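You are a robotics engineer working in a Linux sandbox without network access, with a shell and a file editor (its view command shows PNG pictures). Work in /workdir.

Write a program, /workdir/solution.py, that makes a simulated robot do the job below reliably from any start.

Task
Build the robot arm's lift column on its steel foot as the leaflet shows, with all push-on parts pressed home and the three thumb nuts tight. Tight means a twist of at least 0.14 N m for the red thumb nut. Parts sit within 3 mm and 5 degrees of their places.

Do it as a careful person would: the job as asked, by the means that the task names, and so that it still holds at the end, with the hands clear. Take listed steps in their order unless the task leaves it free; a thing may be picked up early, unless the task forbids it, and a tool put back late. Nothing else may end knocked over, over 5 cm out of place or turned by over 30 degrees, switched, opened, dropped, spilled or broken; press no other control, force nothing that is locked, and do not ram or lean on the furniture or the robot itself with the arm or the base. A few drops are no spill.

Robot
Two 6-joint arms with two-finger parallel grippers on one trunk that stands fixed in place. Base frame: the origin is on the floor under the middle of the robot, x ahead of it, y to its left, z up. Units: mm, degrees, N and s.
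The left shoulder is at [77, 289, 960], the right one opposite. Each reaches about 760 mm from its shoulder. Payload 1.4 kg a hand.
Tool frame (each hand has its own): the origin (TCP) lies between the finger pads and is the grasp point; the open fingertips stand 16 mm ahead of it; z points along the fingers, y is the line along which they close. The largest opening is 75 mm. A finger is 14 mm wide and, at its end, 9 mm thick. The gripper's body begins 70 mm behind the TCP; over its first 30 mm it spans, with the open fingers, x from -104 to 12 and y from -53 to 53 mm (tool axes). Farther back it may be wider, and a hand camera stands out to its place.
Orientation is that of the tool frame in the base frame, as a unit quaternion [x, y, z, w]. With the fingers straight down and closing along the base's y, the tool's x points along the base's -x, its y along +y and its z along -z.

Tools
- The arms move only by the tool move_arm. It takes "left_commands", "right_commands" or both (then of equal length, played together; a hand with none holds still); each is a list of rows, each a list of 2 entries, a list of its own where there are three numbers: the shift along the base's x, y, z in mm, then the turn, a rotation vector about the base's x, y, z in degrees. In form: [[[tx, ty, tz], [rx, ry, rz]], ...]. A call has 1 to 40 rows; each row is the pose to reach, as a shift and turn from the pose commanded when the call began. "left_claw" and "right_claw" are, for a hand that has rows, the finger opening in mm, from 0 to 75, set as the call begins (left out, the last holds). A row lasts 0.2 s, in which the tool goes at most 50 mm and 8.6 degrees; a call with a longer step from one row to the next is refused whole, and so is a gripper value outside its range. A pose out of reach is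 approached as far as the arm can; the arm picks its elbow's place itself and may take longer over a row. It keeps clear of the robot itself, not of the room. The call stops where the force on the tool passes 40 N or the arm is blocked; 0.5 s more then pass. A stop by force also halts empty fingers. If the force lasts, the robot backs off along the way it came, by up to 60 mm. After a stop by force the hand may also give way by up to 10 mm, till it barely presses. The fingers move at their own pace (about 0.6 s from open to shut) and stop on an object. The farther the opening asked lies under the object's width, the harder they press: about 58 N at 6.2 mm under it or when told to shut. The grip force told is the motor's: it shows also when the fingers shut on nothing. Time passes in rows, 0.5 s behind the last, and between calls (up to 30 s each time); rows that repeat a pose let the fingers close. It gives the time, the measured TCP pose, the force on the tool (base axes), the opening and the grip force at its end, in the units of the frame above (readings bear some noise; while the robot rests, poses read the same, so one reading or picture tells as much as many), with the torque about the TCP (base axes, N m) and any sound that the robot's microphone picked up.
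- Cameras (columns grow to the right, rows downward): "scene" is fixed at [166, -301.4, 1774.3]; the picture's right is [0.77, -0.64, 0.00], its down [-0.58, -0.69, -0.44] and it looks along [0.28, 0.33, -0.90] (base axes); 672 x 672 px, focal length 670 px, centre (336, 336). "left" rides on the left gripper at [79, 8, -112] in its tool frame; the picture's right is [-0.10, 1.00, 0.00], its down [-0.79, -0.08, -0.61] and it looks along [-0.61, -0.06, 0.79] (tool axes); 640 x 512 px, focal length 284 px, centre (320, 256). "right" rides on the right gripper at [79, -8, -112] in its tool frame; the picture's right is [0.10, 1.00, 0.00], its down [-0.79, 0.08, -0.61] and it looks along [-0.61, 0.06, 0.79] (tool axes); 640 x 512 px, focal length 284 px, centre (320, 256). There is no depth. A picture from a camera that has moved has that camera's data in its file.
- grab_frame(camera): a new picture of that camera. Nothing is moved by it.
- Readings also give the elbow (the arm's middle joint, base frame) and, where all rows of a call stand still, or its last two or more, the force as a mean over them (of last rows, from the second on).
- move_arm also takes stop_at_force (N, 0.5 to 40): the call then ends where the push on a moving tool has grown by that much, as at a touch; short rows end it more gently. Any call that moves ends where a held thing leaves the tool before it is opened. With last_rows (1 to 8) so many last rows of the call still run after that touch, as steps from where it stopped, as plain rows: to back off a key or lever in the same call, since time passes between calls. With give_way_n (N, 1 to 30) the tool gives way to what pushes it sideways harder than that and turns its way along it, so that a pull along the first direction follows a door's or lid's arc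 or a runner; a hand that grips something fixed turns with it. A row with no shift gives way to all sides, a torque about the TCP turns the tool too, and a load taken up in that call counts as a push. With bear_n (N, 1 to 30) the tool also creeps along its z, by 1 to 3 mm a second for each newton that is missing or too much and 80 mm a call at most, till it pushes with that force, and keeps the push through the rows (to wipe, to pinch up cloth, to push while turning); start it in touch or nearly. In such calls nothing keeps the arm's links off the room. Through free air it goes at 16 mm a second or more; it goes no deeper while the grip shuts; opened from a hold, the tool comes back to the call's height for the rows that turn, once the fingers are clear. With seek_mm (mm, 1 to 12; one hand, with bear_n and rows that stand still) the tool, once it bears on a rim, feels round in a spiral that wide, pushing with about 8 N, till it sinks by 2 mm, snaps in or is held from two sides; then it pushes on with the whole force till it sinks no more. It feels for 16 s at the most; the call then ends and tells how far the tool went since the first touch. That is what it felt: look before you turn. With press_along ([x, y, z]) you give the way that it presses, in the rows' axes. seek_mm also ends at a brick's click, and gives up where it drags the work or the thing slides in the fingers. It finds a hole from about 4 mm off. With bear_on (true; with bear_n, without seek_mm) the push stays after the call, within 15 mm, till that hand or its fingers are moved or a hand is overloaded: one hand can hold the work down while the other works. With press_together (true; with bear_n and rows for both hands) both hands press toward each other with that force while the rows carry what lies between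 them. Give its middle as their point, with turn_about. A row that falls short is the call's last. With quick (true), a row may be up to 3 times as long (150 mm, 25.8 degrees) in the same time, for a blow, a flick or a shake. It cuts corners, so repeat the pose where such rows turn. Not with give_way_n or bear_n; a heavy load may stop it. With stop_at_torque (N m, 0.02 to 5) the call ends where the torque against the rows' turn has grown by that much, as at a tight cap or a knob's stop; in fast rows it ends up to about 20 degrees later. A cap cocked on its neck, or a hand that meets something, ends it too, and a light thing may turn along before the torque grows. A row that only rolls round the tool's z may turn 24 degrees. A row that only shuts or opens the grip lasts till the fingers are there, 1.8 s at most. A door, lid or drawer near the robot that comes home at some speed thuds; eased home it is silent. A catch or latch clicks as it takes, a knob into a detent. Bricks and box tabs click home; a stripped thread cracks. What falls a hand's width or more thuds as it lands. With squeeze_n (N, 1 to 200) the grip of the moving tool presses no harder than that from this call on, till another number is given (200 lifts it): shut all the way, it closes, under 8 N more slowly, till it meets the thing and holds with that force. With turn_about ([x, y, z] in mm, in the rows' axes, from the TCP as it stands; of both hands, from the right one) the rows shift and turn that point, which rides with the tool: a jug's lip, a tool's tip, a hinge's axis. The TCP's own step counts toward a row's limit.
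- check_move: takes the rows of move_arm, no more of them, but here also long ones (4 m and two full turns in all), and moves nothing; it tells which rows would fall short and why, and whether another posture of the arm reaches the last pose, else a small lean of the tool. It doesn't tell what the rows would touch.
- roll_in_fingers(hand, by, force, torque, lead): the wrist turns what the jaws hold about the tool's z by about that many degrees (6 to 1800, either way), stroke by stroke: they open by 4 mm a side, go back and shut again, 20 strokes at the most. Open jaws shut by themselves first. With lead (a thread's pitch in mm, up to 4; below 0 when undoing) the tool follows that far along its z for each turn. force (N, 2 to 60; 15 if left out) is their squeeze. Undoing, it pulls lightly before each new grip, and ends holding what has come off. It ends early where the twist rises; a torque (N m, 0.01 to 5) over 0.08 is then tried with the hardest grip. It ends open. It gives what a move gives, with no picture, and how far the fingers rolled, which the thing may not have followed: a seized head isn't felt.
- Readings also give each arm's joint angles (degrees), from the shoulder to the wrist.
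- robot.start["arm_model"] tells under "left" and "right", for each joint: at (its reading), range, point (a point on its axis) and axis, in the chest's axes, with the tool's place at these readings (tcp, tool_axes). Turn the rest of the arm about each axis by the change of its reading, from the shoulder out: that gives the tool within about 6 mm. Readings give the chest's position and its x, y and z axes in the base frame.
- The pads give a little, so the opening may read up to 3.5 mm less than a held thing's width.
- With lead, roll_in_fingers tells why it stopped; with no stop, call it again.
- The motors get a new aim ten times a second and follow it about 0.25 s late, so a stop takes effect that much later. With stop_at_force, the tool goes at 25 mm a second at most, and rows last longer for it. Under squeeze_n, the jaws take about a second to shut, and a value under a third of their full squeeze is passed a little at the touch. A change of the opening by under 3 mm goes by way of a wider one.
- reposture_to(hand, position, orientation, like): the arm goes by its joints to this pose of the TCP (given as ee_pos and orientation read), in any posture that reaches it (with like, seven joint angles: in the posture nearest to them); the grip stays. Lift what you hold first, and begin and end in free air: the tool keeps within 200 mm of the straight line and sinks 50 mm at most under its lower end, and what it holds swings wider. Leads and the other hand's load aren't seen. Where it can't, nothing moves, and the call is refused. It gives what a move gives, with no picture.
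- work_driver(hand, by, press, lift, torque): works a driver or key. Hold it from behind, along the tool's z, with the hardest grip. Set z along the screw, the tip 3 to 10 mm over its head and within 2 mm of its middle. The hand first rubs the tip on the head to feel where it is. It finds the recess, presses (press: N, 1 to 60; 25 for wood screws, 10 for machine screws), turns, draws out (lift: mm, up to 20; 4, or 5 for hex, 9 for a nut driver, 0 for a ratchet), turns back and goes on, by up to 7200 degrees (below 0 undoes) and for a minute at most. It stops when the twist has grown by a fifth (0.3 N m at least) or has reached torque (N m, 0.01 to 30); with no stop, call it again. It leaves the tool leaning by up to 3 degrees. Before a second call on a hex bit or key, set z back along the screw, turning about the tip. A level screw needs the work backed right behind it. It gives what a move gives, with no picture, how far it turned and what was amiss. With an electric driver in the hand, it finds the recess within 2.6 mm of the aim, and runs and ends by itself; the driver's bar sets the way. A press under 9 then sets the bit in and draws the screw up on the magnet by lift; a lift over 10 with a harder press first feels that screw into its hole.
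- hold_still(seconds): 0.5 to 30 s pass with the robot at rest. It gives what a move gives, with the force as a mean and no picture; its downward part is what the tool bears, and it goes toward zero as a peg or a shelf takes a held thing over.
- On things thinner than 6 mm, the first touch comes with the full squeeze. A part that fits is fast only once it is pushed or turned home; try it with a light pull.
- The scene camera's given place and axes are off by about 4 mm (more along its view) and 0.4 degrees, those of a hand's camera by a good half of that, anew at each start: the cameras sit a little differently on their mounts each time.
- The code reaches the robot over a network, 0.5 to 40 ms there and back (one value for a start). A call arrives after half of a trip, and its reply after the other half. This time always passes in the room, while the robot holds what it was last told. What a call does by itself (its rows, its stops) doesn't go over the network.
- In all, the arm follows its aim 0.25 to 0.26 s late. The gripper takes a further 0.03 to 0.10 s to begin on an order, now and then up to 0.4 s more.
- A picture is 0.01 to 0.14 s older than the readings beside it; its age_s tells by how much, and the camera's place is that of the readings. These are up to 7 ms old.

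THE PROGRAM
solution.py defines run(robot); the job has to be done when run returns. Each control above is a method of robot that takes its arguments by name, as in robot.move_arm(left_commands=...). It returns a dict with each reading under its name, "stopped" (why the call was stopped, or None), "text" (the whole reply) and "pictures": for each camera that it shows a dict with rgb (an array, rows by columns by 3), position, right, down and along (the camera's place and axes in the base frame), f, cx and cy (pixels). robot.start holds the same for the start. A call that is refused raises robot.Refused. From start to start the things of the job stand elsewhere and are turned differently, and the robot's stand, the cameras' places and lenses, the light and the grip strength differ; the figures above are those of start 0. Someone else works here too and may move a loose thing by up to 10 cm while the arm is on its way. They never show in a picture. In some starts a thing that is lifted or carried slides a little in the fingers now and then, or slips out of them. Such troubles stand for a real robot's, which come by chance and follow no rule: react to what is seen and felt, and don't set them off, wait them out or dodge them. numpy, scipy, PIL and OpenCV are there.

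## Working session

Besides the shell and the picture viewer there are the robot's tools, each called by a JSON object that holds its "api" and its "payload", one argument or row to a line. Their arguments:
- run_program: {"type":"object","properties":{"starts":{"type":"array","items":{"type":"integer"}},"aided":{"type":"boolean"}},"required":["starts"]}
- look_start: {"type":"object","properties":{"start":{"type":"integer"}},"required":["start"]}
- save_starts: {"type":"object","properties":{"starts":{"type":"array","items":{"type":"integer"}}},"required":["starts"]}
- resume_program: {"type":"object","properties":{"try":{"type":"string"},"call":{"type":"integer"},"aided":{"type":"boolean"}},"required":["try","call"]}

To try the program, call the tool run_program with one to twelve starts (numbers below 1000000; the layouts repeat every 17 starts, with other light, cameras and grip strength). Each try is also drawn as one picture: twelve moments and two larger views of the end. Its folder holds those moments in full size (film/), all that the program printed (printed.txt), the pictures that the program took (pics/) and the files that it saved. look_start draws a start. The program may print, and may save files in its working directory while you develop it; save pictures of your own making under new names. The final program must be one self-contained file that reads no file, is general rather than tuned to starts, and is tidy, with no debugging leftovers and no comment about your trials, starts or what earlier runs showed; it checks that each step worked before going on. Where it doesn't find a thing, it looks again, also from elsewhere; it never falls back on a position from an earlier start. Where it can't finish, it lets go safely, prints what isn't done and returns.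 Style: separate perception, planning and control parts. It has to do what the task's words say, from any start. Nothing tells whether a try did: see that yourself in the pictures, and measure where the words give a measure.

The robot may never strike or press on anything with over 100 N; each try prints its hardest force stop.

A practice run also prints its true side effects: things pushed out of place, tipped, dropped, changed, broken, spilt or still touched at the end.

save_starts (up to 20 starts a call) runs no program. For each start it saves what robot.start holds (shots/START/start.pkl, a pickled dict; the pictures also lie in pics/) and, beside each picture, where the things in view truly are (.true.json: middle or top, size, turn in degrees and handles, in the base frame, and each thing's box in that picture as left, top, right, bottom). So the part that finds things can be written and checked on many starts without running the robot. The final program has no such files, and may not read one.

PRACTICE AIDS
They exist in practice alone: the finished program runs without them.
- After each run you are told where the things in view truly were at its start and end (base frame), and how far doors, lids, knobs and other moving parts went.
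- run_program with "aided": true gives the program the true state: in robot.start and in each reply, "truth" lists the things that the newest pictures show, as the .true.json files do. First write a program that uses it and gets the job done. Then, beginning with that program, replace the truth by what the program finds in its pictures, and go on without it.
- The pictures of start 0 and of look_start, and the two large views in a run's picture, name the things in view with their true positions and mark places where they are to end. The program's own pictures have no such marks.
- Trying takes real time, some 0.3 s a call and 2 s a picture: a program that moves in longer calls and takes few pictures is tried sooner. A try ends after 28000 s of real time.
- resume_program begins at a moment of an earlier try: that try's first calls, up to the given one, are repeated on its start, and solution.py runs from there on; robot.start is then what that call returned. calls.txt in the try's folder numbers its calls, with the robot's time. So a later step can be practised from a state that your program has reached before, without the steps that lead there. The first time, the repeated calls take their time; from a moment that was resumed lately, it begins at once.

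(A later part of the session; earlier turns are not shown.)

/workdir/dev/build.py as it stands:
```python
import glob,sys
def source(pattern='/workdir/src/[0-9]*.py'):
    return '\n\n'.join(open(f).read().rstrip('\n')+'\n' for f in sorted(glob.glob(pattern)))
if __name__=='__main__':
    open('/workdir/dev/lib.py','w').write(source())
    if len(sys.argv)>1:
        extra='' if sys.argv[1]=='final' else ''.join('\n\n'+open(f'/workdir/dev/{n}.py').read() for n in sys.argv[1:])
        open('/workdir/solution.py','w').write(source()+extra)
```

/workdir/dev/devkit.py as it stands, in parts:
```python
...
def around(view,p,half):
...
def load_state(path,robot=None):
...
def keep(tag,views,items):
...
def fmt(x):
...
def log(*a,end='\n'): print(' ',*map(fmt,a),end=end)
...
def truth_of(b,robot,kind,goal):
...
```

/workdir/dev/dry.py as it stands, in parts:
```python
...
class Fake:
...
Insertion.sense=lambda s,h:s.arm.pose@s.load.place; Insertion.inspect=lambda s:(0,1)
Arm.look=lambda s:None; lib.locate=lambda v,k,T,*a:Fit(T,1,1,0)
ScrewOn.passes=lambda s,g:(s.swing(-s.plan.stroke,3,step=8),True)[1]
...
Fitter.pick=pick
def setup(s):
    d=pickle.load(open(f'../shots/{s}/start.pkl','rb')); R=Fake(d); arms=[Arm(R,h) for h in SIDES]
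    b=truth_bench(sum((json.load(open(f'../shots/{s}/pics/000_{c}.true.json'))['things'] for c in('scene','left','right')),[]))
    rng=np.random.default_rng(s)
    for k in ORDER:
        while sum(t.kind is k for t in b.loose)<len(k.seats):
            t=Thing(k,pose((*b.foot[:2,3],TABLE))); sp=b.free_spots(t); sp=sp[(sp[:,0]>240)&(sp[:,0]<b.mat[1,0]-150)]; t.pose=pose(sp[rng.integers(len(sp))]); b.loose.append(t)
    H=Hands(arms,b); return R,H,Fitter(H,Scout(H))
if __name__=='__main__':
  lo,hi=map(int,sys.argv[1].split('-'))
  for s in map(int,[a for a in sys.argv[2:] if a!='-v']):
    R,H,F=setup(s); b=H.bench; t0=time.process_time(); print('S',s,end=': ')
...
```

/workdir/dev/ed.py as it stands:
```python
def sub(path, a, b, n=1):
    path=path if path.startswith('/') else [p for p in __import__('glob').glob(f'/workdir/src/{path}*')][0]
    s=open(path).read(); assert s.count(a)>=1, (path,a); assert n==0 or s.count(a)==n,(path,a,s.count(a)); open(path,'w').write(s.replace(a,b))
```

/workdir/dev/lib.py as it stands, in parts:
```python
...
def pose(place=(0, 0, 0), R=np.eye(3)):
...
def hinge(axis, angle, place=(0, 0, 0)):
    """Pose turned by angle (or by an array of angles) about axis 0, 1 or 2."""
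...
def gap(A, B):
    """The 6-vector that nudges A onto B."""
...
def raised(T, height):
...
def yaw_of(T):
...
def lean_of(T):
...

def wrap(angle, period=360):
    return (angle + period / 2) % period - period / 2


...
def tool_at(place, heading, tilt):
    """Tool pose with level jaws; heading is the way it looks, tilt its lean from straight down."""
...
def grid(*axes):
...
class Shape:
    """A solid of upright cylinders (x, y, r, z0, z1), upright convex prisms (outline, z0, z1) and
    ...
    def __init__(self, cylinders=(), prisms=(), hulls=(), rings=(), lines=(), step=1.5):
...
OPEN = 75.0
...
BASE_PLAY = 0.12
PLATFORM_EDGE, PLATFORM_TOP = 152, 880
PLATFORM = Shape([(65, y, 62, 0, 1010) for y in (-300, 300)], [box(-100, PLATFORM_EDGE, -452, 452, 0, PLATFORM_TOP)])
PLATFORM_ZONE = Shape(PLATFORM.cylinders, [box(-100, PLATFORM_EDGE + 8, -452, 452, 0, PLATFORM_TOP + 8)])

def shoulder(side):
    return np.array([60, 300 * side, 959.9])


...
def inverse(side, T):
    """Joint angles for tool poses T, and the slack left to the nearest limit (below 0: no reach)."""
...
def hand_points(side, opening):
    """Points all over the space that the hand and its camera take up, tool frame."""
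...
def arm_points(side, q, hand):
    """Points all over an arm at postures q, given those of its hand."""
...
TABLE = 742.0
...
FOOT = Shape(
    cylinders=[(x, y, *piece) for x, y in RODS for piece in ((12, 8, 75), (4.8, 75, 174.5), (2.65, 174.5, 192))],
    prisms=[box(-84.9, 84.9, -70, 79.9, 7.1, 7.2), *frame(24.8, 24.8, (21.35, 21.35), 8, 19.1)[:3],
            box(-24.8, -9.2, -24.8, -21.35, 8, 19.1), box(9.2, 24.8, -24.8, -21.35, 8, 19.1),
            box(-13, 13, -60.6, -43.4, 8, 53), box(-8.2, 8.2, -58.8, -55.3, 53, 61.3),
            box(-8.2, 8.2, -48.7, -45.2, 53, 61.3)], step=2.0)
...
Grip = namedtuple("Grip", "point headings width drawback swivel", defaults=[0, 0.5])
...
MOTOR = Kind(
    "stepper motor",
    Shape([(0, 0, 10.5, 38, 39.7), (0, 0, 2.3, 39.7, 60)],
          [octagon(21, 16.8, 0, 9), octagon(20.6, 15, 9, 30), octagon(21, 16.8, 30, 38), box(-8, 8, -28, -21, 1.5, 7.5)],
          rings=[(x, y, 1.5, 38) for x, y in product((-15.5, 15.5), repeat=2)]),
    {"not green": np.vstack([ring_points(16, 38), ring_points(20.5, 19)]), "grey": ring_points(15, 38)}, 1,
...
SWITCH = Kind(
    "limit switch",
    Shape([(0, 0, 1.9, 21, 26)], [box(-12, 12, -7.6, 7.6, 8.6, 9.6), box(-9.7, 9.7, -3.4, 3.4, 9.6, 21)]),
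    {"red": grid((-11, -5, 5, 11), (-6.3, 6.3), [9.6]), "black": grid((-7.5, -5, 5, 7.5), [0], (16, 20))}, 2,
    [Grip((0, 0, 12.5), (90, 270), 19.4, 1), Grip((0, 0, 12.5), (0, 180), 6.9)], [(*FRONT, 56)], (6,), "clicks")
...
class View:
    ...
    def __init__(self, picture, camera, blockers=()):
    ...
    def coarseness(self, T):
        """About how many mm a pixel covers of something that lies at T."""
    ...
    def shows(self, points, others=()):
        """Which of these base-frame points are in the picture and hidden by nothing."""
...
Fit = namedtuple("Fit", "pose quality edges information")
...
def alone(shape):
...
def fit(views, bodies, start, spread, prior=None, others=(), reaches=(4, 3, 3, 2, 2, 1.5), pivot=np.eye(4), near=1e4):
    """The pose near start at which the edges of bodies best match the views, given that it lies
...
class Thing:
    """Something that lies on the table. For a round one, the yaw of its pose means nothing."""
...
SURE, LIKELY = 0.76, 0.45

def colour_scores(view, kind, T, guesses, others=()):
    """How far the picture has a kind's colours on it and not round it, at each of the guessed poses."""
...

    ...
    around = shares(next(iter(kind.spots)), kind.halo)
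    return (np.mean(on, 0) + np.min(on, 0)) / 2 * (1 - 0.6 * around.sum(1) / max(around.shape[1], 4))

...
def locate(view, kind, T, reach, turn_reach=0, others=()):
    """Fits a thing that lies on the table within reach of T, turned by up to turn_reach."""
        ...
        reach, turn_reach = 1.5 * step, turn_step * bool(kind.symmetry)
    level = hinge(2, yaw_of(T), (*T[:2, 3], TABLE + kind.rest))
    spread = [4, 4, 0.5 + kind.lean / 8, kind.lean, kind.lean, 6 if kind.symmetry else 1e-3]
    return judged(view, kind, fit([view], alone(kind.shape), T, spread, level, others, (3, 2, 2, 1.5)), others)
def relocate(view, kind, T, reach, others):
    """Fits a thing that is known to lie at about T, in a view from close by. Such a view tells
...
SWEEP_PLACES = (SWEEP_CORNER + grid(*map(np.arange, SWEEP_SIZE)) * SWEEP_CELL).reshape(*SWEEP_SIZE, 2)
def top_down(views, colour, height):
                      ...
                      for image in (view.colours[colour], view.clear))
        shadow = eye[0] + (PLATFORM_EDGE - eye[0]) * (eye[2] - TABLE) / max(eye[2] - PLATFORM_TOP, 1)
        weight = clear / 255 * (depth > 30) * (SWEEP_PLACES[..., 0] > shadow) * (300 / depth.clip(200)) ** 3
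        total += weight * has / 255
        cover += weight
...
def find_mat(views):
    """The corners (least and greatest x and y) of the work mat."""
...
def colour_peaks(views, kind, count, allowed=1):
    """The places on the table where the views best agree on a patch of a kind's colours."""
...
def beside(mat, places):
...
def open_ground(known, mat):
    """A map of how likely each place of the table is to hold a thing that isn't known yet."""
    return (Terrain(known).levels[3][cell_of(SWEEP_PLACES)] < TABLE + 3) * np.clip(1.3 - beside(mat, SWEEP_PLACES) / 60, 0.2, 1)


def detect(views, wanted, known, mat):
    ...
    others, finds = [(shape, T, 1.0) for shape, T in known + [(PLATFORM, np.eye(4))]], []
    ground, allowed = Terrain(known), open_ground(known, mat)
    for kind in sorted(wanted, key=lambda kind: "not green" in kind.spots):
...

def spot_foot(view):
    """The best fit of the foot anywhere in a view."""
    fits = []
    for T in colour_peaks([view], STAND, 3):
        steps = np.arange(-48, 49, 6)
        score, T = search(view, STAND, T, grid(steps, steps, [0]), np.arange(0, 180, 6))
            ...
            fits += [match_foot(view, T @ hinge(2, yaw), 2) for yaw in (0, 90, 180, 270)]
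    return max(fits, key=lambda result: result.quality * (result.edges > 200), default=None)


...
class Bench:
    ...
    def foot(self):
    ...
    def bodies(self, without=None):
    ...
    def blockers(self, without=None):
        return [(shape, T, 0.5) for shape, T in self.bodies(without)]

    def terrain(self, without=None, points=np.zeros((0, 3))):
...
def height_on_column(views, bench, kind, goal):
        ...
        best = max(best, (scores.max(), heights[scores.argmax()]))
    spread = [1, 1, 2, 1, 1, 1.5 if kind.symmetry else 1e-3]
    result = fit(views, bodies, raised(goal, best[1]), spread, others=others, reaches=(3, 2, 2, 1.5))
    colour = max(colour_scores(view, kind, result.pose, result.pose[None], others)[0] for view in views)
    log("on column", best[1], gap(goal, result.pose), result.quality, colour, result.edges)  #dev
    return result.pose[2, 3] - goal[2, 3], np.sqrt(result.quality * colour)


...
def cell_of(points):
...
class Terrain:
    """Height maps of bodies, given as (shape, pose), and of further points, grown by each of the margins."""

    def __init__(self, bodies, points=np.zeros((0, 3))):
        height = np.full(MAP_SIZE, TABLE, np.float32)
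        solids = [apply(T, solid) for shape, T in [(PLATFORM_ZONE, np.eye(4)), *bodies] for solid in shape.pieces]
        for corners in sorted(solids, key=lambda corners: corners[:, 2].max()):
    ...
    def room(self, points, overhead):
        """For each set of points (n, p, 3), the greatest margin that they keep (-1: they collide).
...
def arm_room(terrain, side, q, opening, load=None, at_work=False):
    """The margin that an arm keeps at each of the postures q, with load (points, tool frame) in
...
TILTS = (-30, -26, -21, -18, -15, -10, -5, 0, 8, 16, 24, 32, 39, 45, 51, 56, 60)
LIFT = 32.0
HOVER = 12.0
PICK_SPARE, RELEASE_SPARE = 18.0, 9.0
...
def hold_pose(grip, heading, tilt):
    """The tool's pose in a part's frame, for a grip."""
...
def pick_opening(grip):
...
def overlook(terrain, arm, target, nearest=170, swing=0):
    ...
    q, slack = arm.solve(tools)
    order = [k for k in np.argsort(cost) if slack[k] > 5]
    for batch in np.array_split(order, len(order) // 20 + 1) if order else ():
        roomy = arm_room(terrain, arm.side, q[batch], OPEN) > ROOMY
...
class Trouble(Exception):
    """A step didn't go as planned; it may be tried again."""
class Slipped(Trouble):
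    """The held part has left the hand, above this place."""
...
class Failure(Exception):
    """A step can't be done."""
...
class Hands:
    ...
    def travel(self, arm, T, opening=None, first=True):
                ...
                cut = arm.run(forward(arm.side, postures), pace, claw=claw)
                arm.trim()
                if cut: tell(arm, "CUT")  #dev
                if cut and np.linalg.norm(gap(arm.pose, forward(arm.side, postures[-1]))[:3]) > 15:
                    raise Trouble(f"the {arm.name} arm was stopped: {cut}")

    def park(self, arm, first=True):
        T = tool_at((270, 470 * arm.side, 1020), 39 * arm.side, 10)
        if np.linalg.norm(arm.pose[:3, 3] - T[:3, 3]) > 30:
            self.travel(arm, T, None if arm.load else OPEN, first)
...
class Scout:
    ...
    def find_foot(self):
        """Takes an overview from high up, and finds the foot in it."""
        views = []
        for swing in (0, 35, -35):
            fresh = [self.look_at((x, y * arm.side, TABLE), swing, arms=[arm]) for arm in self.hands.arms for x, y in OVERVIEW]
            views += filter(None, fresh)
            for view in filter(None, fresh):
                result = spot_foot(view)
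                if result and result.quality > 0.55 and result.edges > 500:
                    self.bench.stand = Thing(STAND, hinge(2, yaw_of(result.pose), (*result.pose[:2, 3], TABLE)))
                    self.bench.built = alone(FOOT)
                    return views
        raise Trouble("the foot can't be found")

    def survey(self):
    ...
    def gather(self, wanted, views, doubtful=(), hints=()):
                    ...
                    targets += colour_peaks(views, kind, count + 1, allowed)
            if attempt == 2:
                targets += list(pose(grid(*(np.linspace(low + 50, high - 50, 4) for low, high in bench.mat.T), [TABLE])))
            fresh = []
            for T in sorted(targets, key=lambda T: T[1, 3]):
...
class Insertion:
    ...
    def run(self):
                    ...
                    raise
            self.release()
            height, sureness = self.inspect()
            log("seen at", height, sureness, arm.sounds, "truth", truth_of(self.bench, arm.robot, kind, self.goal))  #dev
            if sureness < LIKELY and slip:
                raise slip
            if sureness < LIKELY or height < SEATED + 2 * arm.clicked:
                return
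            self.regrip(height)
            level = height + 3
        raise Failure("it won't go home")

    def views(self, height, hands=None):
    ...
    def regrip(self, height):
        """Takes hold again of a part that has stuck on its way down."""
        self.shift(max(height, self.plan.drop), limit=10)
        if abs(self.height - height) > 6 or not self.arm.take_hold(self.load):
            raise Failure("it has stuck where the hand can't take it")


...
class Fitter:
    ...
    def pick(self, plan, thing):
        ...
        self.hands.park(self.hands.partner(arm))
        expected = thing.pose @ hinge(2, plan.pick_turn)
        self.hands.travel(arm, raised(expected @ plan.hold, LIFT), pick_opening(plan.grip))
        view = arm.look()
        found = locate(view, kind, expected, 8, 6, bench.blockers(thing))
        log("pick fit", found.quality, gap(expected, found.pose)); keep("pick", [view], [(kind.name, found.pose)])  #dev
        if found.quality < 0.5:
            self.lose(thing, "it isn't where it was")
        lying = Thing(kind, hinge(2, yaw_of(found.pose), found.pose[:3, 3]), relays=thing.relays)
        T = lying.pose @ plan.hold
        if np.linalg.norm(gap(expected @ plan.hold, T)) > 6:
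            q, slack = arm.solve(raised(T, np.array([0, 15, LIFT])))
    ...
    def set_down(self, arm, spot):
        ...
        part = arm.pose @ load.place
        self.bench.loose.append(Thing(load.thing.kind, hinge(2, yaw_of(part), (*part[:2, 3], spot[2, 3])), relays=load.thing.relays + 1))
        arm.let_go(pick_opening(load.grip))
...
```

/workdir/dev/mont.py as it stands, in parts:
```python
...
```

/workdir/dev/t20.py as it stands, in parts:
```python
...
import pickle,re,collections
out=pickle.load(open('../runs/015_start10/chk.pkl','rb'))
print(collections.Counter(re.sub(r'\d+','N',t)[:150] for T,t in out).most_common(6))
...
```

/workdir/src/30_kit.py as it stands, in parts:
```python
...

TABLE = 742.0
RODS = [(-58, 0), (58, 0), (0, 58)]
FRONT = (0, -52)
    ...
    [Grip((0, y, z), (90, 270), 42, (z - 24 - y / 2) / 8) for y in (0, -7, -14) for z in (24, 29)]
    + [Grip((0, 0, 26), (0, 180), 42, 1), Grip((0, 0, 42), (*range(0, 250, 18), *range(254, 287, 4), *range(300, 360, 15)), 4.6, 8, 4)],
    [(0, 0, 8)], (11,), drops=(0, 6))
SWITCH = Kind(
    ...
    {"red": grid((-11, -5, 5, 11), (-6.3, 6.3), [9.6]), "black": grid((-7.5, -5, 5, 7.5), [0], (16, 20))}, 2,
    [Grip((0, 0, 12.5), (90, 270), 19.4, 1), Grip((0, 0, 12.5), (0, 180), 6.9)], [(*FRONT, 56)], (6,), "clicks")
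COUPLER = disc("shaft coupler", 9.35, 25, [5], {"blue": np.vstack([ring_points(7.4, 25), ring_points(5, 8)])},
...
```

View /workdir/shots/3/pics/000_scene.png

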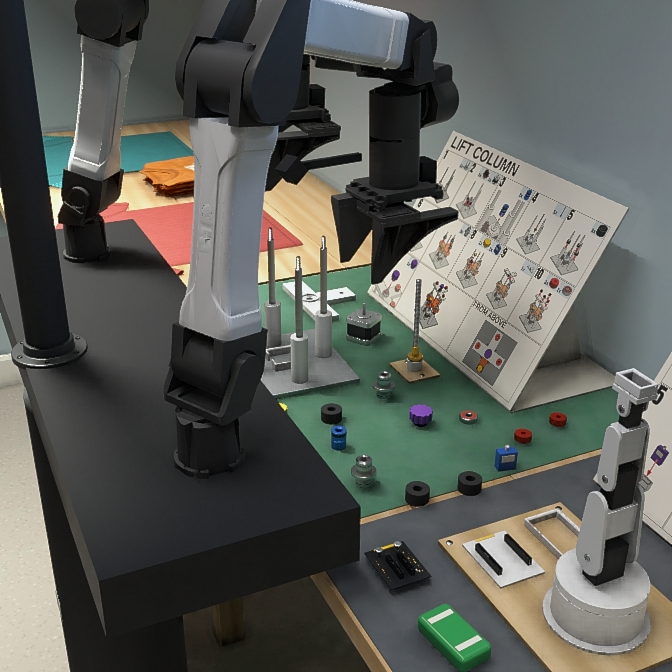

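```bash
cd /workdir/dev; cat > t42.py <<'E'
from t41 import *
S=load('028_start71'); b=S.bench; ter=b.terrain(); seat=b.foot@pose(MOTOR.seats[0])
col=Terrain([(FOOT,b.foot)]); 
import lib
Z=lib.PLATFORM_ZONE; lib.PLATFORM_ZONE=Shape([(0,0,1,0,1)]); col=Terrain([(FOOT,b.foot)]); lib.PLATFORM_ZONE=Z; plat=Terrain([])
rows=[]
for arm in S.hands.arms:
  for grip in [Grip((0,0,z),range(0,360,3),4.6) for z in (42,48)]+MOTOR.grips[:7]:
    for hd,tilt in product(grip.headings,TILTS):
        hold=hold_pose(grip,hd,tilt); q,sl=arm.solve(raised((seat@hold)[None],np.array([0,6,13,26.])))
        if sl[1:].min()>-3:
            r=arm_room(col,arm.side,q[1:],grip.width+9,at_work=True).min()
            if r>=0: rows.append((r,arm_room(plat,arm.side,q[1:],grip.width+9,at_work=True).min(),round(sl[1:].min()),arm.name[0],grip.point,hd,tilt))
for r in sorted(rows,key=lambda r:-min(r[0],r[1]+4,r[2]))[:25]: print(*r)
E
time python t42.py
```

```text
6 -1 19 l (0, 0, 42) 78 60
9 -1 21 l (0, 0, 42) 81 60
6 -1 26 l (0, 0, 42) 84 56
9 -1 24 l (0, 0, 42) 84 60
6 -1 27 l (0, 0, 42) 87 56
13 -1 23 l (0, 0, 42) 87 60
9 -1 25 l (0, 0, 42) 90 56
13 -1 21 l (0, 0, 42) 90 60
6 -1 23 l (0, 0, 42) 93 56
13 -1 19 l (0, 0, 42) 93 60
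6 -1 22 l (0, 0, 42) 96 56
9 -1 18 l (0, 0, 42) 96 60
6 -1 17 l (0, 0, 42) 99 60
6 -1 16 l (0, 0, 42) 102 60
13 -1 3 l (0, 0, 42) 273 -21
13 -1 6 l (0, 0, 42) 276 -21
13 -1 5 l (0, 0, 42) 276 -18
9 -1 4 l (0, 0, 42) 276 -15
9 -1 10 l (0, 0, 42) 279 -21
13 -1 8 l (0, 0, 42) 279 -18
9 -1 7 l (0, 0, 42) 279 -15
9 -1 13 l (0, 0, 42) 282 -21
13 -1 12 l (0, 0, 42) 282 -18
9 -1 10 l (0, 0, 42) 282 -15
9 -1 17 l (0, 0, 42) 285 -21
real	0m25.518s
user	0m25.567s
sys	0m0.156s
```

```bash
cd /workdir/runs; tail -25 015_start10/solution.py | cut -c1-260; cat 015_start10/printed.txt 015_start10/log.txt 2>/dev/null | cut -c1-300 | head -40; grep -l PLATFORM_ZONE */solution.py | head -3
```

```text
    if not F: return out
    foot=truth_pose(F[-1],-5)
    for t in robot.truth:
        if t['name'] in NAMES and NAMES[t['name']][0] is kind and np.linalg.norm(np.array(t['centre'][:2])-foot[:2,3])<85:
            out.append((apply(inv(foot),[truth_pose(t,NAMES[t['name']][1])[:3,3]])[0][:2],np.array(t['foot_top_z'])-TABLE,round(wrap(t['yaw']-F[-1]['yaw'])),t['tilt']))
    return out


def run(robot):
    sys.stdout=open('log.txt','w',buffering=1)
    arms=[Arm(robot,h) for h in SIDES]; rng=np.random.default_rng(1); out=[]
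    terrain=Terrain([])
    while len(out)<260:
        arm=arms[0]
        p=np.array([rng.uniform(230,400),rng.uniform(-80,330),rng.uniform(760,900)])
        T=tool_at(p,bearing_from(arm,p)+rng.uniform(-70,70),rng.uniform(-10,58))
        q,slack=inverse(1,T)
        if slack<3: continue
        P=arm_points(1,q,hand_points(1,75))
        d=np.hypot((P[:,0]-PLATFORM_EDGE).clip(0),(P[:,2]-PLATFORM_TOP).clip(0)).min()
        if d>60 or d<1: continue
        rows=[[(T[:3,3]-arm.aim[:3,3]).tolist(),turn_vector(T[:3,:3]@arm.aim[:3,:3].T).tolist()]]
        r=robot.check_move(left_commands=rows)
        out.append((T,r['text']))
    pickle.dump(out,open('chk.pkl','wb'))
020_start0/solution.py
020_start1/solution.py
020_start10/solution.py
```

```bash
cd /workdir/dev; ls ../runs/015_start10; cat > t.py <<'E'
from kv import *
import collections,re
try:
  out=pickle.load(open('../runs/015_start10/chk.pkl','rb'))
  c=collections.defaultdict(list)
  for T,txt in out:
    q,_=inverse(1,T); P=arm_points(1,q,hand_points(1,75)); d=np.hypot((P[:,0]-152).clip(0),(P[:,2]-880).clip(0)); 
    c[re.sub(r'[-\d.]+','#',txt)[:200]].append((round(d.min()),*P[d.argmin()].round().astype(int)[[0,2]].tolist()))
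  for k,v in c.items(): print(k,len(v),sorted(v)[:12],sorted(v)[-8:])
except Exception as e: print(e)
E
python t.py; cat ../runs/014_start4[46]/log.txt | tail -12 | cut -c1-250
```

```text
calls.txt
chk.pkl
film.png
log.txt
printed.txt
solution.py
left hand would fall short: row # (row #: the arm would meet the other arm; short by # mm and # degrees; no clear posture reaches the last pose from here; it does with the tool turned by [#, #, #] deg 43 [(0, 151, 880), (2, 154, 880), (3, 145, 883), (9, 160, 883), (18, 170, 835), (18, 170, 884), (19, 125, 899), (20, 128, 900), (20, 172, 820), (22, 174, 849), (27, 177, 888), (27, 177, 891)] [(47, 199, 876), (49, 201, 873), (49, 201, 880), (50, 202, 869), (53, 200, 902), (57, 208, 891), (58, 210, 889), (60, 189, 927)]
every row is in reach 208 [(2, 92, 882), (2, 137, 882), (3, 155, 869), (4, 102, 884), (4, 156, 881), (6, 130, 886), (6, 148, 886), (6, 158, 880), (6, 158, 882), (7, 139, 887), (7, 158, 884), (7, 159, 880)] [(57, 207, 895), (57, 209, 865), (58, 210, 819), (58, 210, 886), (59, 154, 939), (59, 190, 925), (59, 211, 803), (60, 212, 886)]
left hand would fall short: row # (row #: the arm would meet the robot's body; short by # mm and # degrees; no clear posture reaches the last pose from here; it does with the tool turned by [#, #, #]  3 [(10, 162, 812), (11, 163, 809), (12, 113, 892)] [(10, 162, 812), (11, 163, 809), (12, 113, 892)]
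left hand would fall short: row # (row #: the arm would meet the other arm; short by # mm and # degrees; another posture of the arm reaches the last pose) 3 [(6, 155, 885), (18, 170, 838), (35, 187, 830)] [(6, 155, 885), (18, 170, 838), (35, 187, 830)]
left hand would fall short: row # (row #: the arm would meet the robot's body; short by # mm and # degrees; another posture of the arm reaches the last pose) 2 [(4, 156, 827), (15, 167, 807)] [(4, 156, 827), (15, 167, 807)]
left hand would fall short: row # (row #: the arm would meet the other arm; short by # mm and # degrees; no clear posture reaches the last pose from here) 1 [(46, 197, 889)] [(46, 197, 889)]
  File "solution.py", line 1908, in run
    F.fit_part(kind,seat)
    ~~~~~~~~~~^^^^^^^^^^^
  File "solution.py", line 1797, in fit_part
    return self.insert(plan, kind, seat)
           ~~~~~~~~~~~^^^^^^^^^^^^^^^^^^
  File "solution.py", line 1744, in insert
    self.hands.travel(arm, raised(goal @ inv(arm.load[1]), kind.entry + HOVER))
    ~~~~~~~~~~~~~~~~~^^^^^^^^^^^^^^^^^^^^^^^^^^^^^^^^^^^^^^^^^^^^^^^^^^^^^^^^^^
  File "solution.py", line 1512, in travel
    raise Trouble("no free way")
<run_path>.Trouble: no free way
```

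```bash
cd /workdir/dev; cat > t42.py <<'E'
from t41 import *
S=load('028_start71'); b=S.bench; ter=b.terrain(); seat=b.foot@pose(MOTOR.seats[0])
import lib
Z=lib.PLATFORM_ZONE; lib.PLATFORM_ZONE=Shape([(0,0,1,0,1)]); col=Terrain([(FOOT,b.foot)]); lib.PLATFORM_ZONE=Z
def pd(arm,q,op):
    P=arm_points(arm.side,q,hand_points(arm.side,op)).reshape(-1,3); d=np.hypot((P[:,0]-152).clip(0),(P[:,2]-880).clip(0)); return round(d.min()),P[d.argmin()].round()[[0,2]]
rows=[]
for arm in S.hands.arms:
  for grip in [Grip((0,0,z),range(0,360,3),4.6) for z in (42,50)]+MOTOR.grips[:7]:
    for hd,tilt in product(grip.headings,range(-39,62,3)):
        hold=hold_pose(grip,hd,tilt); q,sl=arm.solve(raised((seat@hold)[None],np.array([0,6,13,26.])))
        if sl[1:].min()>1:
            d,p=pd(arm,q[1:],round(grip.width+9))
            if d>3:
              r=arm_room(col,arm.side,q[1:],grip.width+9,at_work=True).min()
              if r>=0: rows.append((r,d,round(sl[1:].min()),arm.name[0],grip.point,hd,tilt,p))
for r in sorted(rows,key=lambda r:-min(r[0],r[1]-2,r[2]))[:22]: print(*r)
sw=Thing(SWITCH,hinge(2,-12,(171,-226,TABLE))); lib.PLATFORM_ZONE=Shape([(0,0,1,0,1)]); col=b.terrain(); rows=[]
for arm in S.hands.arms:
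  for grip in SWITCH.grips:
    for hd,tilt in product(grip.headings,range(-60,62,3)):
      for t in (0,180):
        q,sl=arm.solve(raised((sw.pose@hinge(2,t)@hold_pose(grip,hd,tilt))[None],np.array([0,15,40.])))
        if sl.min()>0:
            d,p=pd(arm,q,round(grip.width+18))
            if d>0: rows.append((arm_room(col,arm.side,q,grip.width+18,at_work=True).min(),d,round(sl.min()),arm.name[0],grip.width,hd+t,tilt,p))
for r in sorted(rows,key=lambda r:-min(r[0],r[1]-2,r[2]))[:12]: print(*r)
E
time python t42.py
```

```text
6 8 6 l (0, 0, 50) 282 -6 [160. 880.]
6 8 17 r (0, 0, 50) 261 -6 [160. 880.]
6 8 14 r (0, 0, 50) 264 -6 [160. 880.]
6 9 11 r (0, 0, 50) 267 -6 [161. 880.]
6 11 8 r (0, 0, 50) 270 -6 [163. 880.]
9 8 6 r (0, 0, 50) 273 -9 [160. 880.]
6 7 20 r (0, 0, 50) 258 -6 [159. 880.]
4 12 5 l (0, 0, 50) 282 -3 [164. 873.]
4 8 9 l (0, 0, 50) 285 -6 [160. 880.]
4 7 23 r (0, 0, 50) 255 -6 [159. 880.]
4 11 19 r (0, 0, 50) 258 -3 [163. 880.]
4 12 16 r (0, 0, 50) 261 -3 [164. 880.]
4 15 14 r (0, 0, 50) 261 0 [167. 874.]
4 12 13 r (0, 0, 50) 264 -3 [164. 880.]
4 16 11 r (0, 0, 50) 264 0 [168. 867.]
4 13 10 r (0, 0, 50) 267 -3 [165. 873.]
4 16 8 r (0, 0, 50) 267 0 [168. 874.]
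9 6 9 r (0, 0, 50) 270 -9 [158. 880.]
4 14 6 r (0, 0, 50) 270 -3 [166. 880.]
4 17 5 r (0, 0, 50) 270 0 [169. 867.]
6 12 4 r (0, 0, 50) 273 -6 [164. 880.]
9 5 4 l (0, 0, 50) 279 -9 [157. 880.]
9 8 25 r 6.9 0 -9 [160. 771.]
9 8 25 r 6.9 360 -9 [160. 771.]
9 7 22 r 6.9 0 -6 [159. 843.]
9 7 22 r 6.9 360 -6 [159. 843.]
2 8 27 r 6.9 0 -12 [160. 757.]
2 8 27 r 6.9 360 -12 [160. 797.]
9 3 20 r 6.9 0 -3 [155. 867.]
9 3 20 r 6.9 360 -3 [155. 867.]
-1 7 15 r 6.9 0 -60 [159. 805.]
-1 7 17 r 6.9 0 -57 [159. 765.]
-1 7 19 r 6.9 0 -54 [159. 764.]
-1 7 21 r 6.9 0 -51 [159. 804.]
real	1m4.209s
user	1m4.154s
sys	0m0.164s
```

```bash
cd /workdir/dev; cat > e1.py <<'E'
from ed import sub
# --- kit
sub('30','''    + [Grip((0, 0, 26), (0, 180), 42, 1), Grip((0, 0, 42), (*range(0, 250, 18), *range(254, 287, 4), *range(300, 360, 15)), 4.6, 8, 4)],
''','''    + [Grip((0, 0, 26), (0, 180), 42, 1), Grip((0, 0, 50), range(255, 286, 3), 4.6, 9, 4),
       Grip((0, 0, 42), (*range(0, 250, 18), *range(254, 287, 4), *range(300, 360, 15)), 4.6, 8, 4)],
''')
sub('30','''    [Grip((0, 0, 12.5), (90, 270), 19.4, 1), Grip((0, 0, 12.5), (0, 180), 6.9)], [(*FRONT, 56)], (6,), "clicks")''',
'''    [Grip((0, 0, 13.5), (90, 270), 19.4, 1), Grip((0, 0, 13.5), (0, 180), 6.9), Grip((5, 0, 13.5), (0, 180), 6.9, 3)],
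    [(*FRONT, 56)], (6,), "clicks")''')
sub('20','''def shoulder(side):''','''def shadow_edge(eye):
    """The x up to which the platform hides the table from eye."""
    x, z = eye[..., 0], eye[..., 2]
    return np.maximum(x + (PLATFORM_EDGE - x) * (z - TABLE) / np.maximum(z - PLATFORM_TOP, 1), PLATFORM_EDGE)


def shoulder(side):''')
sub('20','''PLATFORM_EDGE, PLATFORM_TOP = 152, 880
''','''TABLE, PLATFORM_EDGE, PLATFORM_TOP = 742.0, 152, 880
''')
sub('30','''TABLE = 742.0
''','')
# --- find
sub('43','''def colour_scores(view, kind, T, guesses, others=()):''','''def colour_scores(view, kind, T, guesses, others=(), halo=0.6):''')
sub('43','''(1 - 0.6 * around.sum(1)''','''(1 - halo * around.sum(1)''')
sub('43','''        shadow = eye[0] + (PLATFORM_EDGE - eye[0]) * (eye[2] - TABLE) / max(eye[2] - PLATFORM_TOP, 1)
        weight = clear / 255 * (depth > 30) * (SWEEP_PLACES[..., 0] > shadow) * (300 / depth.clip(200)) ** 3
''','''        weight = clear / 255 * (depth > 30) * (SWEEP_PLACES[..., 0] > shadow_edge(eye)) * (300 / depth.clip(200)) ** 3
''')
sub('43','''    return (Terrain(known).levels[3][cell_of(SWEEP_PLACES)] < TABLE + 3) * np.clip(1.3 - beside(mat, SWEEP_PLACES) / 60, 0.2, 1)
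''','''    free = Terrain(known, platform=PLATFORM).levels[2][cell_of(SWEEP_PLACES)] < TABLE + 3
    return free * np.clip(1.3 - beside(mat, SWEEP_PLACES) / 60, 0.2, 1)
''')
sub('43','''    ground, allowed = Terrain(known), open_ground(known, mat)''','''    ground, allowed = Terrain(known, platform=PLATFORM), open_ground(known, mat)''')
sub('43','''def spot_foot(view):
    """The best fit of the foot anywhere in a view."""
    fits = []
    for T in colour_peaks([view], STAND, 3):
''','''def spot_foot(view, mat):
    """The pose in which a view shows the foot standing on the mat, or None."""
    fits = []
    for T in colour_peaks([view], STAND, 3, beside(mat, SWEEP_PLACES) == 0):
''')
sub('43','''    return max(fits, key=lambda result: result.quality * (result.edges > 200), default=None)
''','''    for T, quality, edges, _ in sorted(fits, key=lambda result: -result.quality):
        if quality > 0.52 and edges > 400 and lean_of(T) < 12 and abs(T[2, 3] - TABLE) < 45 and beside(mat, T[:2, 3]) == 0:
            return hinge(2, yaw_of(T), (*T[:2, 3], TABLE))
    return None
''')
sub('50','''    def __init__(self, bodies, points=np.zeros((0, 3))):''','''    def __init__(self, bodies, points=np.zeros((0, 3)), platform=PLATFORM_ZONE):''')
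sub('50','''[(PLATFORM_ZONE, np.eye(4)), *bodies]''','''[(platform, np.eye(4)), *bodies]''')
sub('48','''        return [(shape, T, 0.5) for shape, T in self.bodies(without)]
''','''        return [(shape, T, 0.5) for shape, T in self.bodies(without) + alone(PLATFORM)]

    def blind_spots(self, views, coarseness):
        """Free places on the mat that none of the views shows more finely than that."""
        low, high = self.mat.clip([PLATFORM_EDGE, -np.inf], np.inf) + [[18], [-18]]
        places = grid(*(np.linspace(a, b, int((b - a) / 40) + 2) for a, b in zip(low, high)), [TABLE + 5])
        places = places[Terrain(self.bodies(), platform=PLATFORM).room(places[:, None], 0) >= 6]
        for view in views:
            fine = np.array([view.coarseness(T) < coarseness for T in pose(places)], bool)
            places = places[~(fine & view.shows(places, self.blockers()))]
        return list(pose(places - [0, 0, 5]))
''')
sub('58','''    order = [k for k in np.argsort(cost) if slack[k] > 5]
''','''    in_sight = shadow_edge((tools @ arm.mount())[:, :3, 3]) < max(target[0] - 35, PLATFORM_EDGE + 3)
    order = [k for k in np.argsort(cost) if slack[k] > 5 and in_sight[k]]
''')
sub('49','''    spread = [1, 1, 2, 1, 1, 1.5 if kind.symmetry else 1e-3]
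    result = fit(views, bodies, raised(goal, best[1]), spread, others=others, reaches=(3, 2, 2, 1.5))
    colour = max(colour_scores(view, kind, result.pose, result.pose[None], others)[0] for view in views)
    log("on column", best[1], gap(goal, result.pose), result.quality, colour, result.edges)  #dev
    return result.pose[2, 3] - goal[2, 3], np.sqrt(result.quality * colour)
''','''    spread, findings = [1, 1, 2, 1, 1, 1.5 if kind.symmetry else 1e-3], []
    for height in (best[1], 0)[:1 + (best[1] > 2)]:
        result = fit(views, bodies, raised(goal, height), spread, others=others, reaches=(3, 2, 2, 1.5))
        colour = max(colour_scores(view, kind, result.pose, result.pose[None], others, 0)[0] for view in views)
        findings.append((result.pose[2, 3] - goal[2, 3], np.sqrt(result.quality * colour)))
    log("on column", best[1], gap(goal, result.pose), result.quality, colour, result.edges, findings)  #dev
    return max(findings, key=lambda finding: finding[1])
''')
# --- survey
sub('80','''        """Takes an overview from high up, and finds the foot in it."""
        views = []
        for swing in (0, 35, -35):
            fresh = [self.look_at((x, y * arm.side, TABLE), swing, arms=[arm]) for arm in self.hands.arms for x, y in OVERVIEW]
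            views += filter(None, fresh)
            for view in filter(None, fresh):
                result = spot_foot(view)
                if result and result.quality > 0.55 and result.edges > 500:
                    self.bench.stand = Thing(STAND, hinge(2, yaw_of(result.pose), (*result.pose[:2, 3], TABLE)))
                    self.bench.built = alone(FOOT)
                    return views
        raise Trouble("the foot can't be found")
''','''        """Takes an overview from high up, and looks on till two views agree on where the foot stands."""
        views, spotted = [], []
        for swing in (0, 35, -35):
            fresh = [self.look_at((x, y * arm.side, TABLE), swing, arms=[arm]) for arm in self.hands.arms for x, y in OVERVIEW]
            views += filter(None, fresh)
            mat = find_mat(views)
            for T in (T for T in (spot_foot(view, mat) for view in filter(None, fresh)) if T is not None):
                log("spotted", T[:2, 3], yaw_of(T))  #dev
                if any(np.linalg.norm(gap(T, other) * [1, 1, 0, 0, 0, 3]) < 70 for other in spotted):
                    self.bench.stand, self.bench.built = Thing(STAND, T), alone(FOOT)
                    return views
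                spotted.append(T)
        raise Trouble("the foot can't be found")
''')
sub('80','''            if attempt == 2:
                targets += list(pose(grid(*(np.linspace(low + 50, high - 50, 4) for low, high in bench.mat.T), [TABLE])))
''','''            if attempt:
                targets += bench.blind_spots(views, 1.5 if attempt == 1 else 1.0)
''')
# --- pick
sub('88','''        expected = thing.pose @ hinge(2, plan.pick_turn)
        self.hands.travel(arm, raised(expected @ plan.hold, LIFT), pick_opening(plan.grip))
        view = arm.look()
        found = locate(view, kind, expected, 8, 6, bench.blockers(thing))
''','''        expected, others = thing.pose @ hinge(2, plan.pick_turn), bench.blockers(thing)
        self.hands.travel(arm, raised(expected @ plan.hold, LIFT), pick_opening(plan.grip))
        view = arm.look()
        found = relocate(view, kind, expected, 7.5, others)
''')
sub('88','''        lying = Thing(kind, hinge(2, yaw_of(found.pose), found.pose[:3, 3]), relays=thing.relays)
        T = lying.pose @ plan.hold
''','''        lying = Thing(kind, upright(found.pose, expected[2, 3]), relays=thing.relays)
        T = upright(found.pose) @ plan.hold
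''')
sub('88','''        arm.trim()
        arm.slide(T, 4)
''','''        arm.trim()
        view = arm.look()
        closer = relocate(view, kind, found.pose, 3, others)
        log("closer", closer.quality, gap(found.pose, closer.pose)); keep("close", [view], [(kind.name, closer.pose)])  #dev
        if closer.quality > max(0.5, found.quality - 0.15):
            found, T = closer, upright(closer.pose) @ plan.hold
        arm.slide(T, 4)
''')
sub('88','''Thing(load.thing.kind, hinge(2, yaw_of(part), (*part[:2, 3], spot[2, 3])), relays''','''Thing(load.thing.kind, upright(part, spot[2, 3]), relays''')
sub('10','''def wrap(''','''def upright(T, z=None):
    """T without its lean; given z, at that height."""
    return hinge(2, yaw_of(T), (*T[:2, 3], T[2, 3] if z is None else z))


def wrap(''')
sub('43','''    level = hinge(2, yaw_of(T), (*T[:2, 3], TABLE + kind.rest))
''','''    level = upright(T, TABLE + kind.rest)
''')
sub('43','''            return hinge(2, yaw_of(T), (*T[:2, 3], TABLE))
''','''            return upright(T, TABLE)
''')
# --- insertion
sub('85','''            self.release()
            height, sureness = self.inspect()
            log("seen at", height, sureness, arm.sounds, "truth", truth_of(self.bench, arm.robot, kind, self.goal))  #dev
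            if sureness < LIKELY and slip:
                raise slip
            if sureness < LIKELY or height < SEATED + 2 * arm.clicked:
                return
            self.regrip(height)
            level = height + 3
        raise Failure("it won't go home")
''','''            felt_home = not slip and self.height < SEATED + 2 * arm.clicked
            self.release()
            height, sureness = self.inspect()
            if sureness < LIKELY and not felt_home:
                self.hands.observe(self.hands.partner(arm), kind, self.goal)
                height, sureness = self.inspect()
                if sureness < LIKELY:
                    raise slip or Slipped(self.goal[:3, 3])
            log("seen at", height, sureness, arm.sounds, "truth", truth_of(self.bench, arm.robot, kind, self.goal))  #dev
            if sureness < LIKELY or height < SEATED + 2 * arm.clicked:
                return
            if not self.regrip(height):
                if felt_home:
                    return
                raise Failure("it has stuck where the hand can't take it")
            level = height + 3
        raise Failure("it won't go home")
''')
sub('85','''        """Takes hold again of a part that has stuck on its way down."""
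        self.shift(max(height, self.plan.drop), limit=10)
        if abs(self.height - height) > 6 or not self.arm.take_hold(self.load):
            raise Failure("it has stuck where the hand can't take it")
''','''        """Takes hold again of a part that is seen to have stuck on its way down; tells whether it has it."""
        if np.linalg.norm(gap(self.arm.pose, raised(self.tool, self.height))) > 10:
            self.hands.travel(self.arm, raised(self.tool, self.kind.entry + HOVER), self.load.grip.width + RELEASE_SPARE)
        self.shift(max(height, self.plan.drop), limit=10)
        if abs(self.height - height) < 6 and self.arm.take_hold(self.load):
            return True
        Insertion.release(self)
        return False
''')
E
python e1.py; python build.py; grep -n "def " t2[0-7].py | head -20; head -c 1500 t20.py
```

```text
t20.py:8:    def d(P): return np.hypot((P[:,0]-PLATFORM_EDGE).clip(0),(P[:,2]-PLATFORM_TOP).clip(0)).min()
t21.py:5:def jac(side,q):
t22.py:6:def jac(side,q):
t22.py:17:def res(c):
from lib import *
import pickle,re,collections
out=pickle.load(open('../runs/015_start10/chk.pkl','rb'))
print(collections.Counter(re.sub(r'\d+','N',t)[:150] for T,t in out).most_common(6))
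rows=[]
for T,t in out:
    q,_=inverse(1,T); f,w,tool=link_poses(1,q)
    def d(P): return np.hypot((P[:,0]-PLATFORM_EDGE).clip(0),(P[:,2]-PLATFORM_TOP).clip(0)).min()
    cam=np.vstack([skin(h,5) for h in camera_hulls(1)]); H=np.vstack([skin(h,5) for h in finger_hulls(75)+[PALM_CLEARANCE,HAND_MOTOR]])
    m=re.search(r'short by (\d+)',t)
    rows.append((d(apply(tool,cam)),d(apply(tool,H)),d(apply(w,WRIST_POINTS)),d(apply(f,FOREARM_POINTS)),'body' in t,int(m[1]) if m else 0,*apply(tool,[(86,8,-124)])[0][[0,2]],*w[[0,2],3]))
rows=np.array(rows); np.set_printoptions(precision=0,suppress=True,linewidth=150)
for k,n in enumerate(['cam','hand','wrist','fore']):
    r=rows[rows[:,:4].argmin(1)==k]; print(n,'bad',np.sort(r[r[:,4]==1][:,k])[::-1][:25],'ok',np.sort(r[r[:,4]==0][:,k])[:25])
```

```bash
cd /workdir/dev; grep -l "log.pkl\|load12" *.py; cat load12.py; cat t18.py | head -30; sed -n '/^def run/,$p' ../runs/013_start34/solution.py | cut -c1-200
```

```text
armfit.py
base0.py
cal2.py
calib.py
exp2.py
exp5.py
exp6.py
fing.py
fing2.py
footfit.py
gripm.py
init_foot.py
load12.py
load6.py
parts0.py
show_leaf.py
t13.py
t14.py
t16.py
t17.py
t3.py
from lib import *
from mont import montage
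exec(open('devkit.py').read())
SETS=(17,18,20,22,26,28,29,32)
def load(s,run='012'):
    D=pickle.load(open(f'../runs/{run}_start{s}/log.pkl','rb')); L=D['log']
    R=type('R',(),{'start':D['start']}); arms=[Arm(R,h) for h in SIDES]; V=[]
    b=truth_bench(D['truth'])
    for a in arms: a.read_mounts+=[inv(l['read'])@camera_pose(l['pic']) for l in L if l['hand']==a.name][:7]
    for l in L:
        a=arms[l['hand']=='right']; v=View(l['pic'],None); v.arm=a; v.opening=75; v.read_camera=camera_pose(l['pic']); v.play=l['play']; a.place_view(v); v.tag=l['tag']; V.append(v)
    return arms,b,V
if __name__=='__main__':
    arms,b,V=load(int(sys.argv[1])); ks=[int(k) for k in sys.argv[2:]]
    montage([cv2.resize(V[k].rgb,None,fx=.75,fy=.75,interpolation=cv2.INTER_AREA) for k in ks],3,'../tmp/a.png',[str(k) for k in ks])
from t16 import *
for s in map(int,sys.argv[1:]):
    arms,b,V=load13(s); V=V[:26]; print(s)
    for n in (10,26):
        t0=time.time(); T=detect(V[:n],{k:len(k.seats) for k in ORDER},[(FOOT,b.foot)]+b.fixtures[:1],b.mat); report(b,T,b.stand)
        print('    rest:','; '.join([f'{f.kind.name[:4]} {f.quality*100:.0f} {[t.kind.name[:4] for t in T if np.linalg.norm(f.pose[:2,3]-t.pose[:2,3])<17] or f.pose[:2,3].round()}' for f in detect.finds if all(np.linalg.norm(f.pose[:2,3]-t.pose[:2,3])>17 or t.kind is not f.kind for t in T)][:6]))
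def run(robot):
    sys.stdout=open('log.txt','w',buffering=1); robot=Spy(robot); L=[]; t0=time.process_time()
    arms=[Arm(robot,h) for h in SIDES]; b=Bench(); H=Hands(robot,arms,b); S=Scout(H)
    look0=Arm.look; adopt0=Scout.adopt
    def look(a):
        v=look0(a); L.append(dict(hand=a.name,tag='',pic=robot.last['pictures'][a.name],read=a.read_pose,play=a.play)); return v
    def adopt(s,things,least):
        r=adopt0(s,things,least); print('views',len(L),'t',robot.clock,'cpu',round(time.process_time()-t0),'doubt',[(t.kind.name[:5],round(t.quality,2)) for t in r],'missing',[k.name[:5] for k in s.mi
    Arm.look=look; Scout.adopt=adopt
    try:
        S.survey(); report(truth_bench(robot.all),b.loose,b.stand)
        for a in arms: print(a.errors[:12])
        print(gap(truth_bench(robot.all).foot,b.foot))
    except Exception: traceback.print_exc(file=sys.stdout)
    pickle.dump(dict(start=robot.start,log=L,truth=robot.all),open('log.pkl','wb')); print(len(L),robot.n,robot.clock)
    Arm.look=look0; Scout.adopt=adopt0; save_state('state0.pkl',(S,robot.n))
```

```bash
cd /workdir/dev; cat t16.py | head -20; cat > t43.py <<'E'
from load12 import *
import lib
for run,s in [('012',s) for s in SETS]+[('013',s) for s in (34,37,43)]:
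    arms,b,V=load(s,run); V=V[:10]; t0=time.time(); mat=find_mat(V); out=[]
    for v in V:
        T=spot_foot(v,mat); out.append('-' if T is None else fmt(gap(b.foot,T)[[0,1,5]].round()).replace('.0',''))
    print(s,f'L{s%17}',mat.ravel(),*out,round(time.time()-t0),flush=True)
E
python t43.py
```

```text
from load12 import *
def load13(s,run='013'):
    arms,b,V=load(s,run); S,_=load_state(f'../runs/{run}_start{s}/state0.pkl')
    for a,o in zip(arms,S.hands.arms): a.errors=o.errors
    for v in V: v.arm.place_view(v)
    G=S.bench.foot@inv(b.foot); b.stand.pose=S.bench.foot; b.mat=S.bench.mat; b.fixtures=S.bench.fixtures
    for t in b.loose: t.pose=G@t.pose
    b.loose+=[t for t in S.bench.loose if not any(np.linalg.norm(t.pose[:2,3]-o.pose[:2,3])<12 for o in b.loose)]
    return arms,b,V
if __name__=='__main__':
  ims=[];lab=[]
  for s,kinds in ((35,(BUSH,WHEEL,SPINDLE,BEARING)),(39,(BUSH,MOTOR,SWITCH))):
    arms,b,V=load13(s)
    for t in b.loose:
        if t.kind in kinds:
            o=b.blockers(t); out=[]
            for i,v in enumerate(showing(V,t.kind,t.pose,o)[:4]):
                f=locate(v,t.kind,t.pose,8,4,o); c=colour_scores(v,t.kind,f.pose,f.pose[None],o)[0]; out.append(f'{v.coarseness(t.pose):.2f}: e{f.quality**2/c:.2f} c{c:.2f}')
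                if i<1 or i<2 and t.kind is not BUSH:
                    half=40 if t.kind is not SPINDLE else 80
17 L0 [ 280. -320.  824.  334.] [7 -14 -2] [1 -12 -2] [-1 -6 -2] - [3 -3 -2] [-17 -31 2] [-7 -29 2] [8 -21 2] - [13 -14 2] 46
18 L1 [ 176. -312.  724.  336.] [13 -25 -3] - [-0 -14 -3] [8 -14 -3] [4 -11 -3] [-17 -19 3] [-4 -18 3] [-1 -11 3] [-11 -13 3] [-6 -9 3] 36
20 L3 [ 154. -308.  718.  336.] [-3 2 -2] - - [18 4 -1] [15 6 -2] - - [-11 1 -91] [-8 -5 -1] [-10 -6 -1] 39
22 L5 [ 240. -360.  778.  296.] [-6 3 -0] - [-5 1 0] [-10 5 0] [-9 5 -0] [5 -2 -1] [9 -2 -1] [4 6 -2] [-5 13 -1] [-2 13 -1] 45
26 L9 [ 200. -174.  786.  476.] - [10 13 1] [18 6 2] - - - - [-1 8 1] [-16 7 1] - 43
28 L11 [ 184. -254.  724.  364.] [-16 -22 -1] [-13 -13 -1] [-16 -7 -1] [-23 -2 -1] [-21 -3 -1] [-1 10 1] - [-1 13 1] [-7 21 1] [-7 20 1] 46
29 L12 [ 254. -272.  802.  380.] [-3 -1 -1] [-1 -2 -1] [-6 -4 -1] [-15 1 -1] [-13 -1 -1] [-9 -14 -2] - [3 -11 -2] [2 -8 -2] [5 -5 -2] 51
32 L15 [ 296. -324.  872.  332.] [1 -2 0] [2 -0 0] [-0 -1 1] [-1 -3 1] [-0 -4 0] [6 -14 2] [10 -15 2] [8 -3 2] [-2 5 2] [1 5 2] 50
34 L0 [ 282. -314.  830.  332.] [1 -4 -2] [5 -15 -2] - [-8 -3 -2] [2 0 -2] [11 -18 2] [-10 -29 2] - - [19 -6 2] 48
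37 L3 [ 154.   -326.    708.23  334.  ] [11 8 -2] [-2 3 -2] - - [18 6 -1] [-12 -4 -1] - - - [-9 -9 -1] 44
43 L9 [ 208.   -198.    773.56  482.  ] - [11 13 1] - - - [-9 9 1] [9 0 -179] - - [-17 8 1] 50
```

```bash
cd /workdir/dev; (python t18.py 34 37 43 2>&1 | cut -c1-330) & cat > e2.py <<'E'
from ed import sub
sub('/workdir/dev/dry.py','''lib.locate=lambda v,k,T,*a:Fit(T,1,1,0)''','''lib.relocate=lambda v,k,T,*a:Fit(T,1,1,0)''')
sub('/workdir/dev/dry.py','''def setup(s):
''','''def setup(s):
    if isinstance(s,str):
        d=pickle.load(open(f'../shots/0/start.pkl','rb')); R=Fake(d); S=load_state('../runs/'+s,R)[0]; H=S.hands; b=H.bench
        for a in H.arms: a.load=None; T=tool_at((270,470*a.side,1020),39*a.side,10); R.cmd[a.name]=a.aim=T; a.let_go(OPEN)
        for t in b.loose: t.seen=[]
        if 'start71' in s: b.loose.append(Thing(SWITCH,hinge(2,-12,(171,-226,TABLE))))
        return R,H,Fitter(H,S)
''')
sub('/workdir/dev/dry.py','''for s in map(int,[a for a in sys.argv[2:] if a!='-v']):''','''for s in [int(a) if a.isdigit() else a for a in sys.argv[2:] if a!='-v']:''')
E
python e2.py; python dry.py 0-19 028_start71/error.pkl; wait
```

```text
S 028_start71/error.pkl: moto Rr16 r0 m17 d6 SHAFT; swit Rr-10 r24; coup r0; spin r8; stop l8 d60; stop r-21; stop r-18 d60; carr l-18 d45; bear r32; bear r-18; 34
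   19 rod  62 1 | err [1.4 3.3]
    rest: serv 59 ['shaf']; thum 56 ['limi']; thum 52 [312. 395.]; ball 50 ['limi']
   19  | err [1.9 3.9]
    rest: serv 61 ['shaf']; thum 56 [312. 395.]; thum 48 ['limi']; ball 45 ['limi']
37
   19 step 75 2; limi 66 2; rod  48 FALSE[][382. 159.]; ball 70 1 | err [1.3 3. ]
   missed: [('rod bearing', [189.0, -276.0])]
    rest: bump 60 [ 187. -291.]; serv 60 ['shaf']; rod  59 ['step']; thum 54 [181. 243.]; rod  50 ['step']
   19 step 76 1 | err [0.9 3.3]
    rest: thum 58 [180. 243.]; serv 56 ['shaf']; thum 46 ['limi']
43
   19 rod  73 3; top  68 1; ball 74 1 | err [0.8 3.3]
   missed: [('stepper motor', [483.0, 296.0])]
    rest: serv 60 ['shaf']; ball 50 ['limi']; rod  48 [392. 308.]
   19 step 76 1; rod  74 1 | err [1.2 2.6]
   missed: [('stepper motor', [483.0, 296.0])]
    rest: serv 57 ['shaf']; thum 50 ['limi']; thum 45 [216. 417.]
bear r-15; serv r8; pini l-10; plat l16; bear r16 d3; nut r24 s120; nut r0 s156; nut Rr-30 l0 s156; whee r16; | calls 516 t 1254 cpu 146
```

```bash
cd /workdir/dev; python build.py devkit exp11; cat cfg.json; free -m
```

```text
{"steps":[0,19]}
               total        used        free      shared  buff/cache   available
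Mem:            3987         336        3386          13         483        3651
Swap:              0           0           0
```

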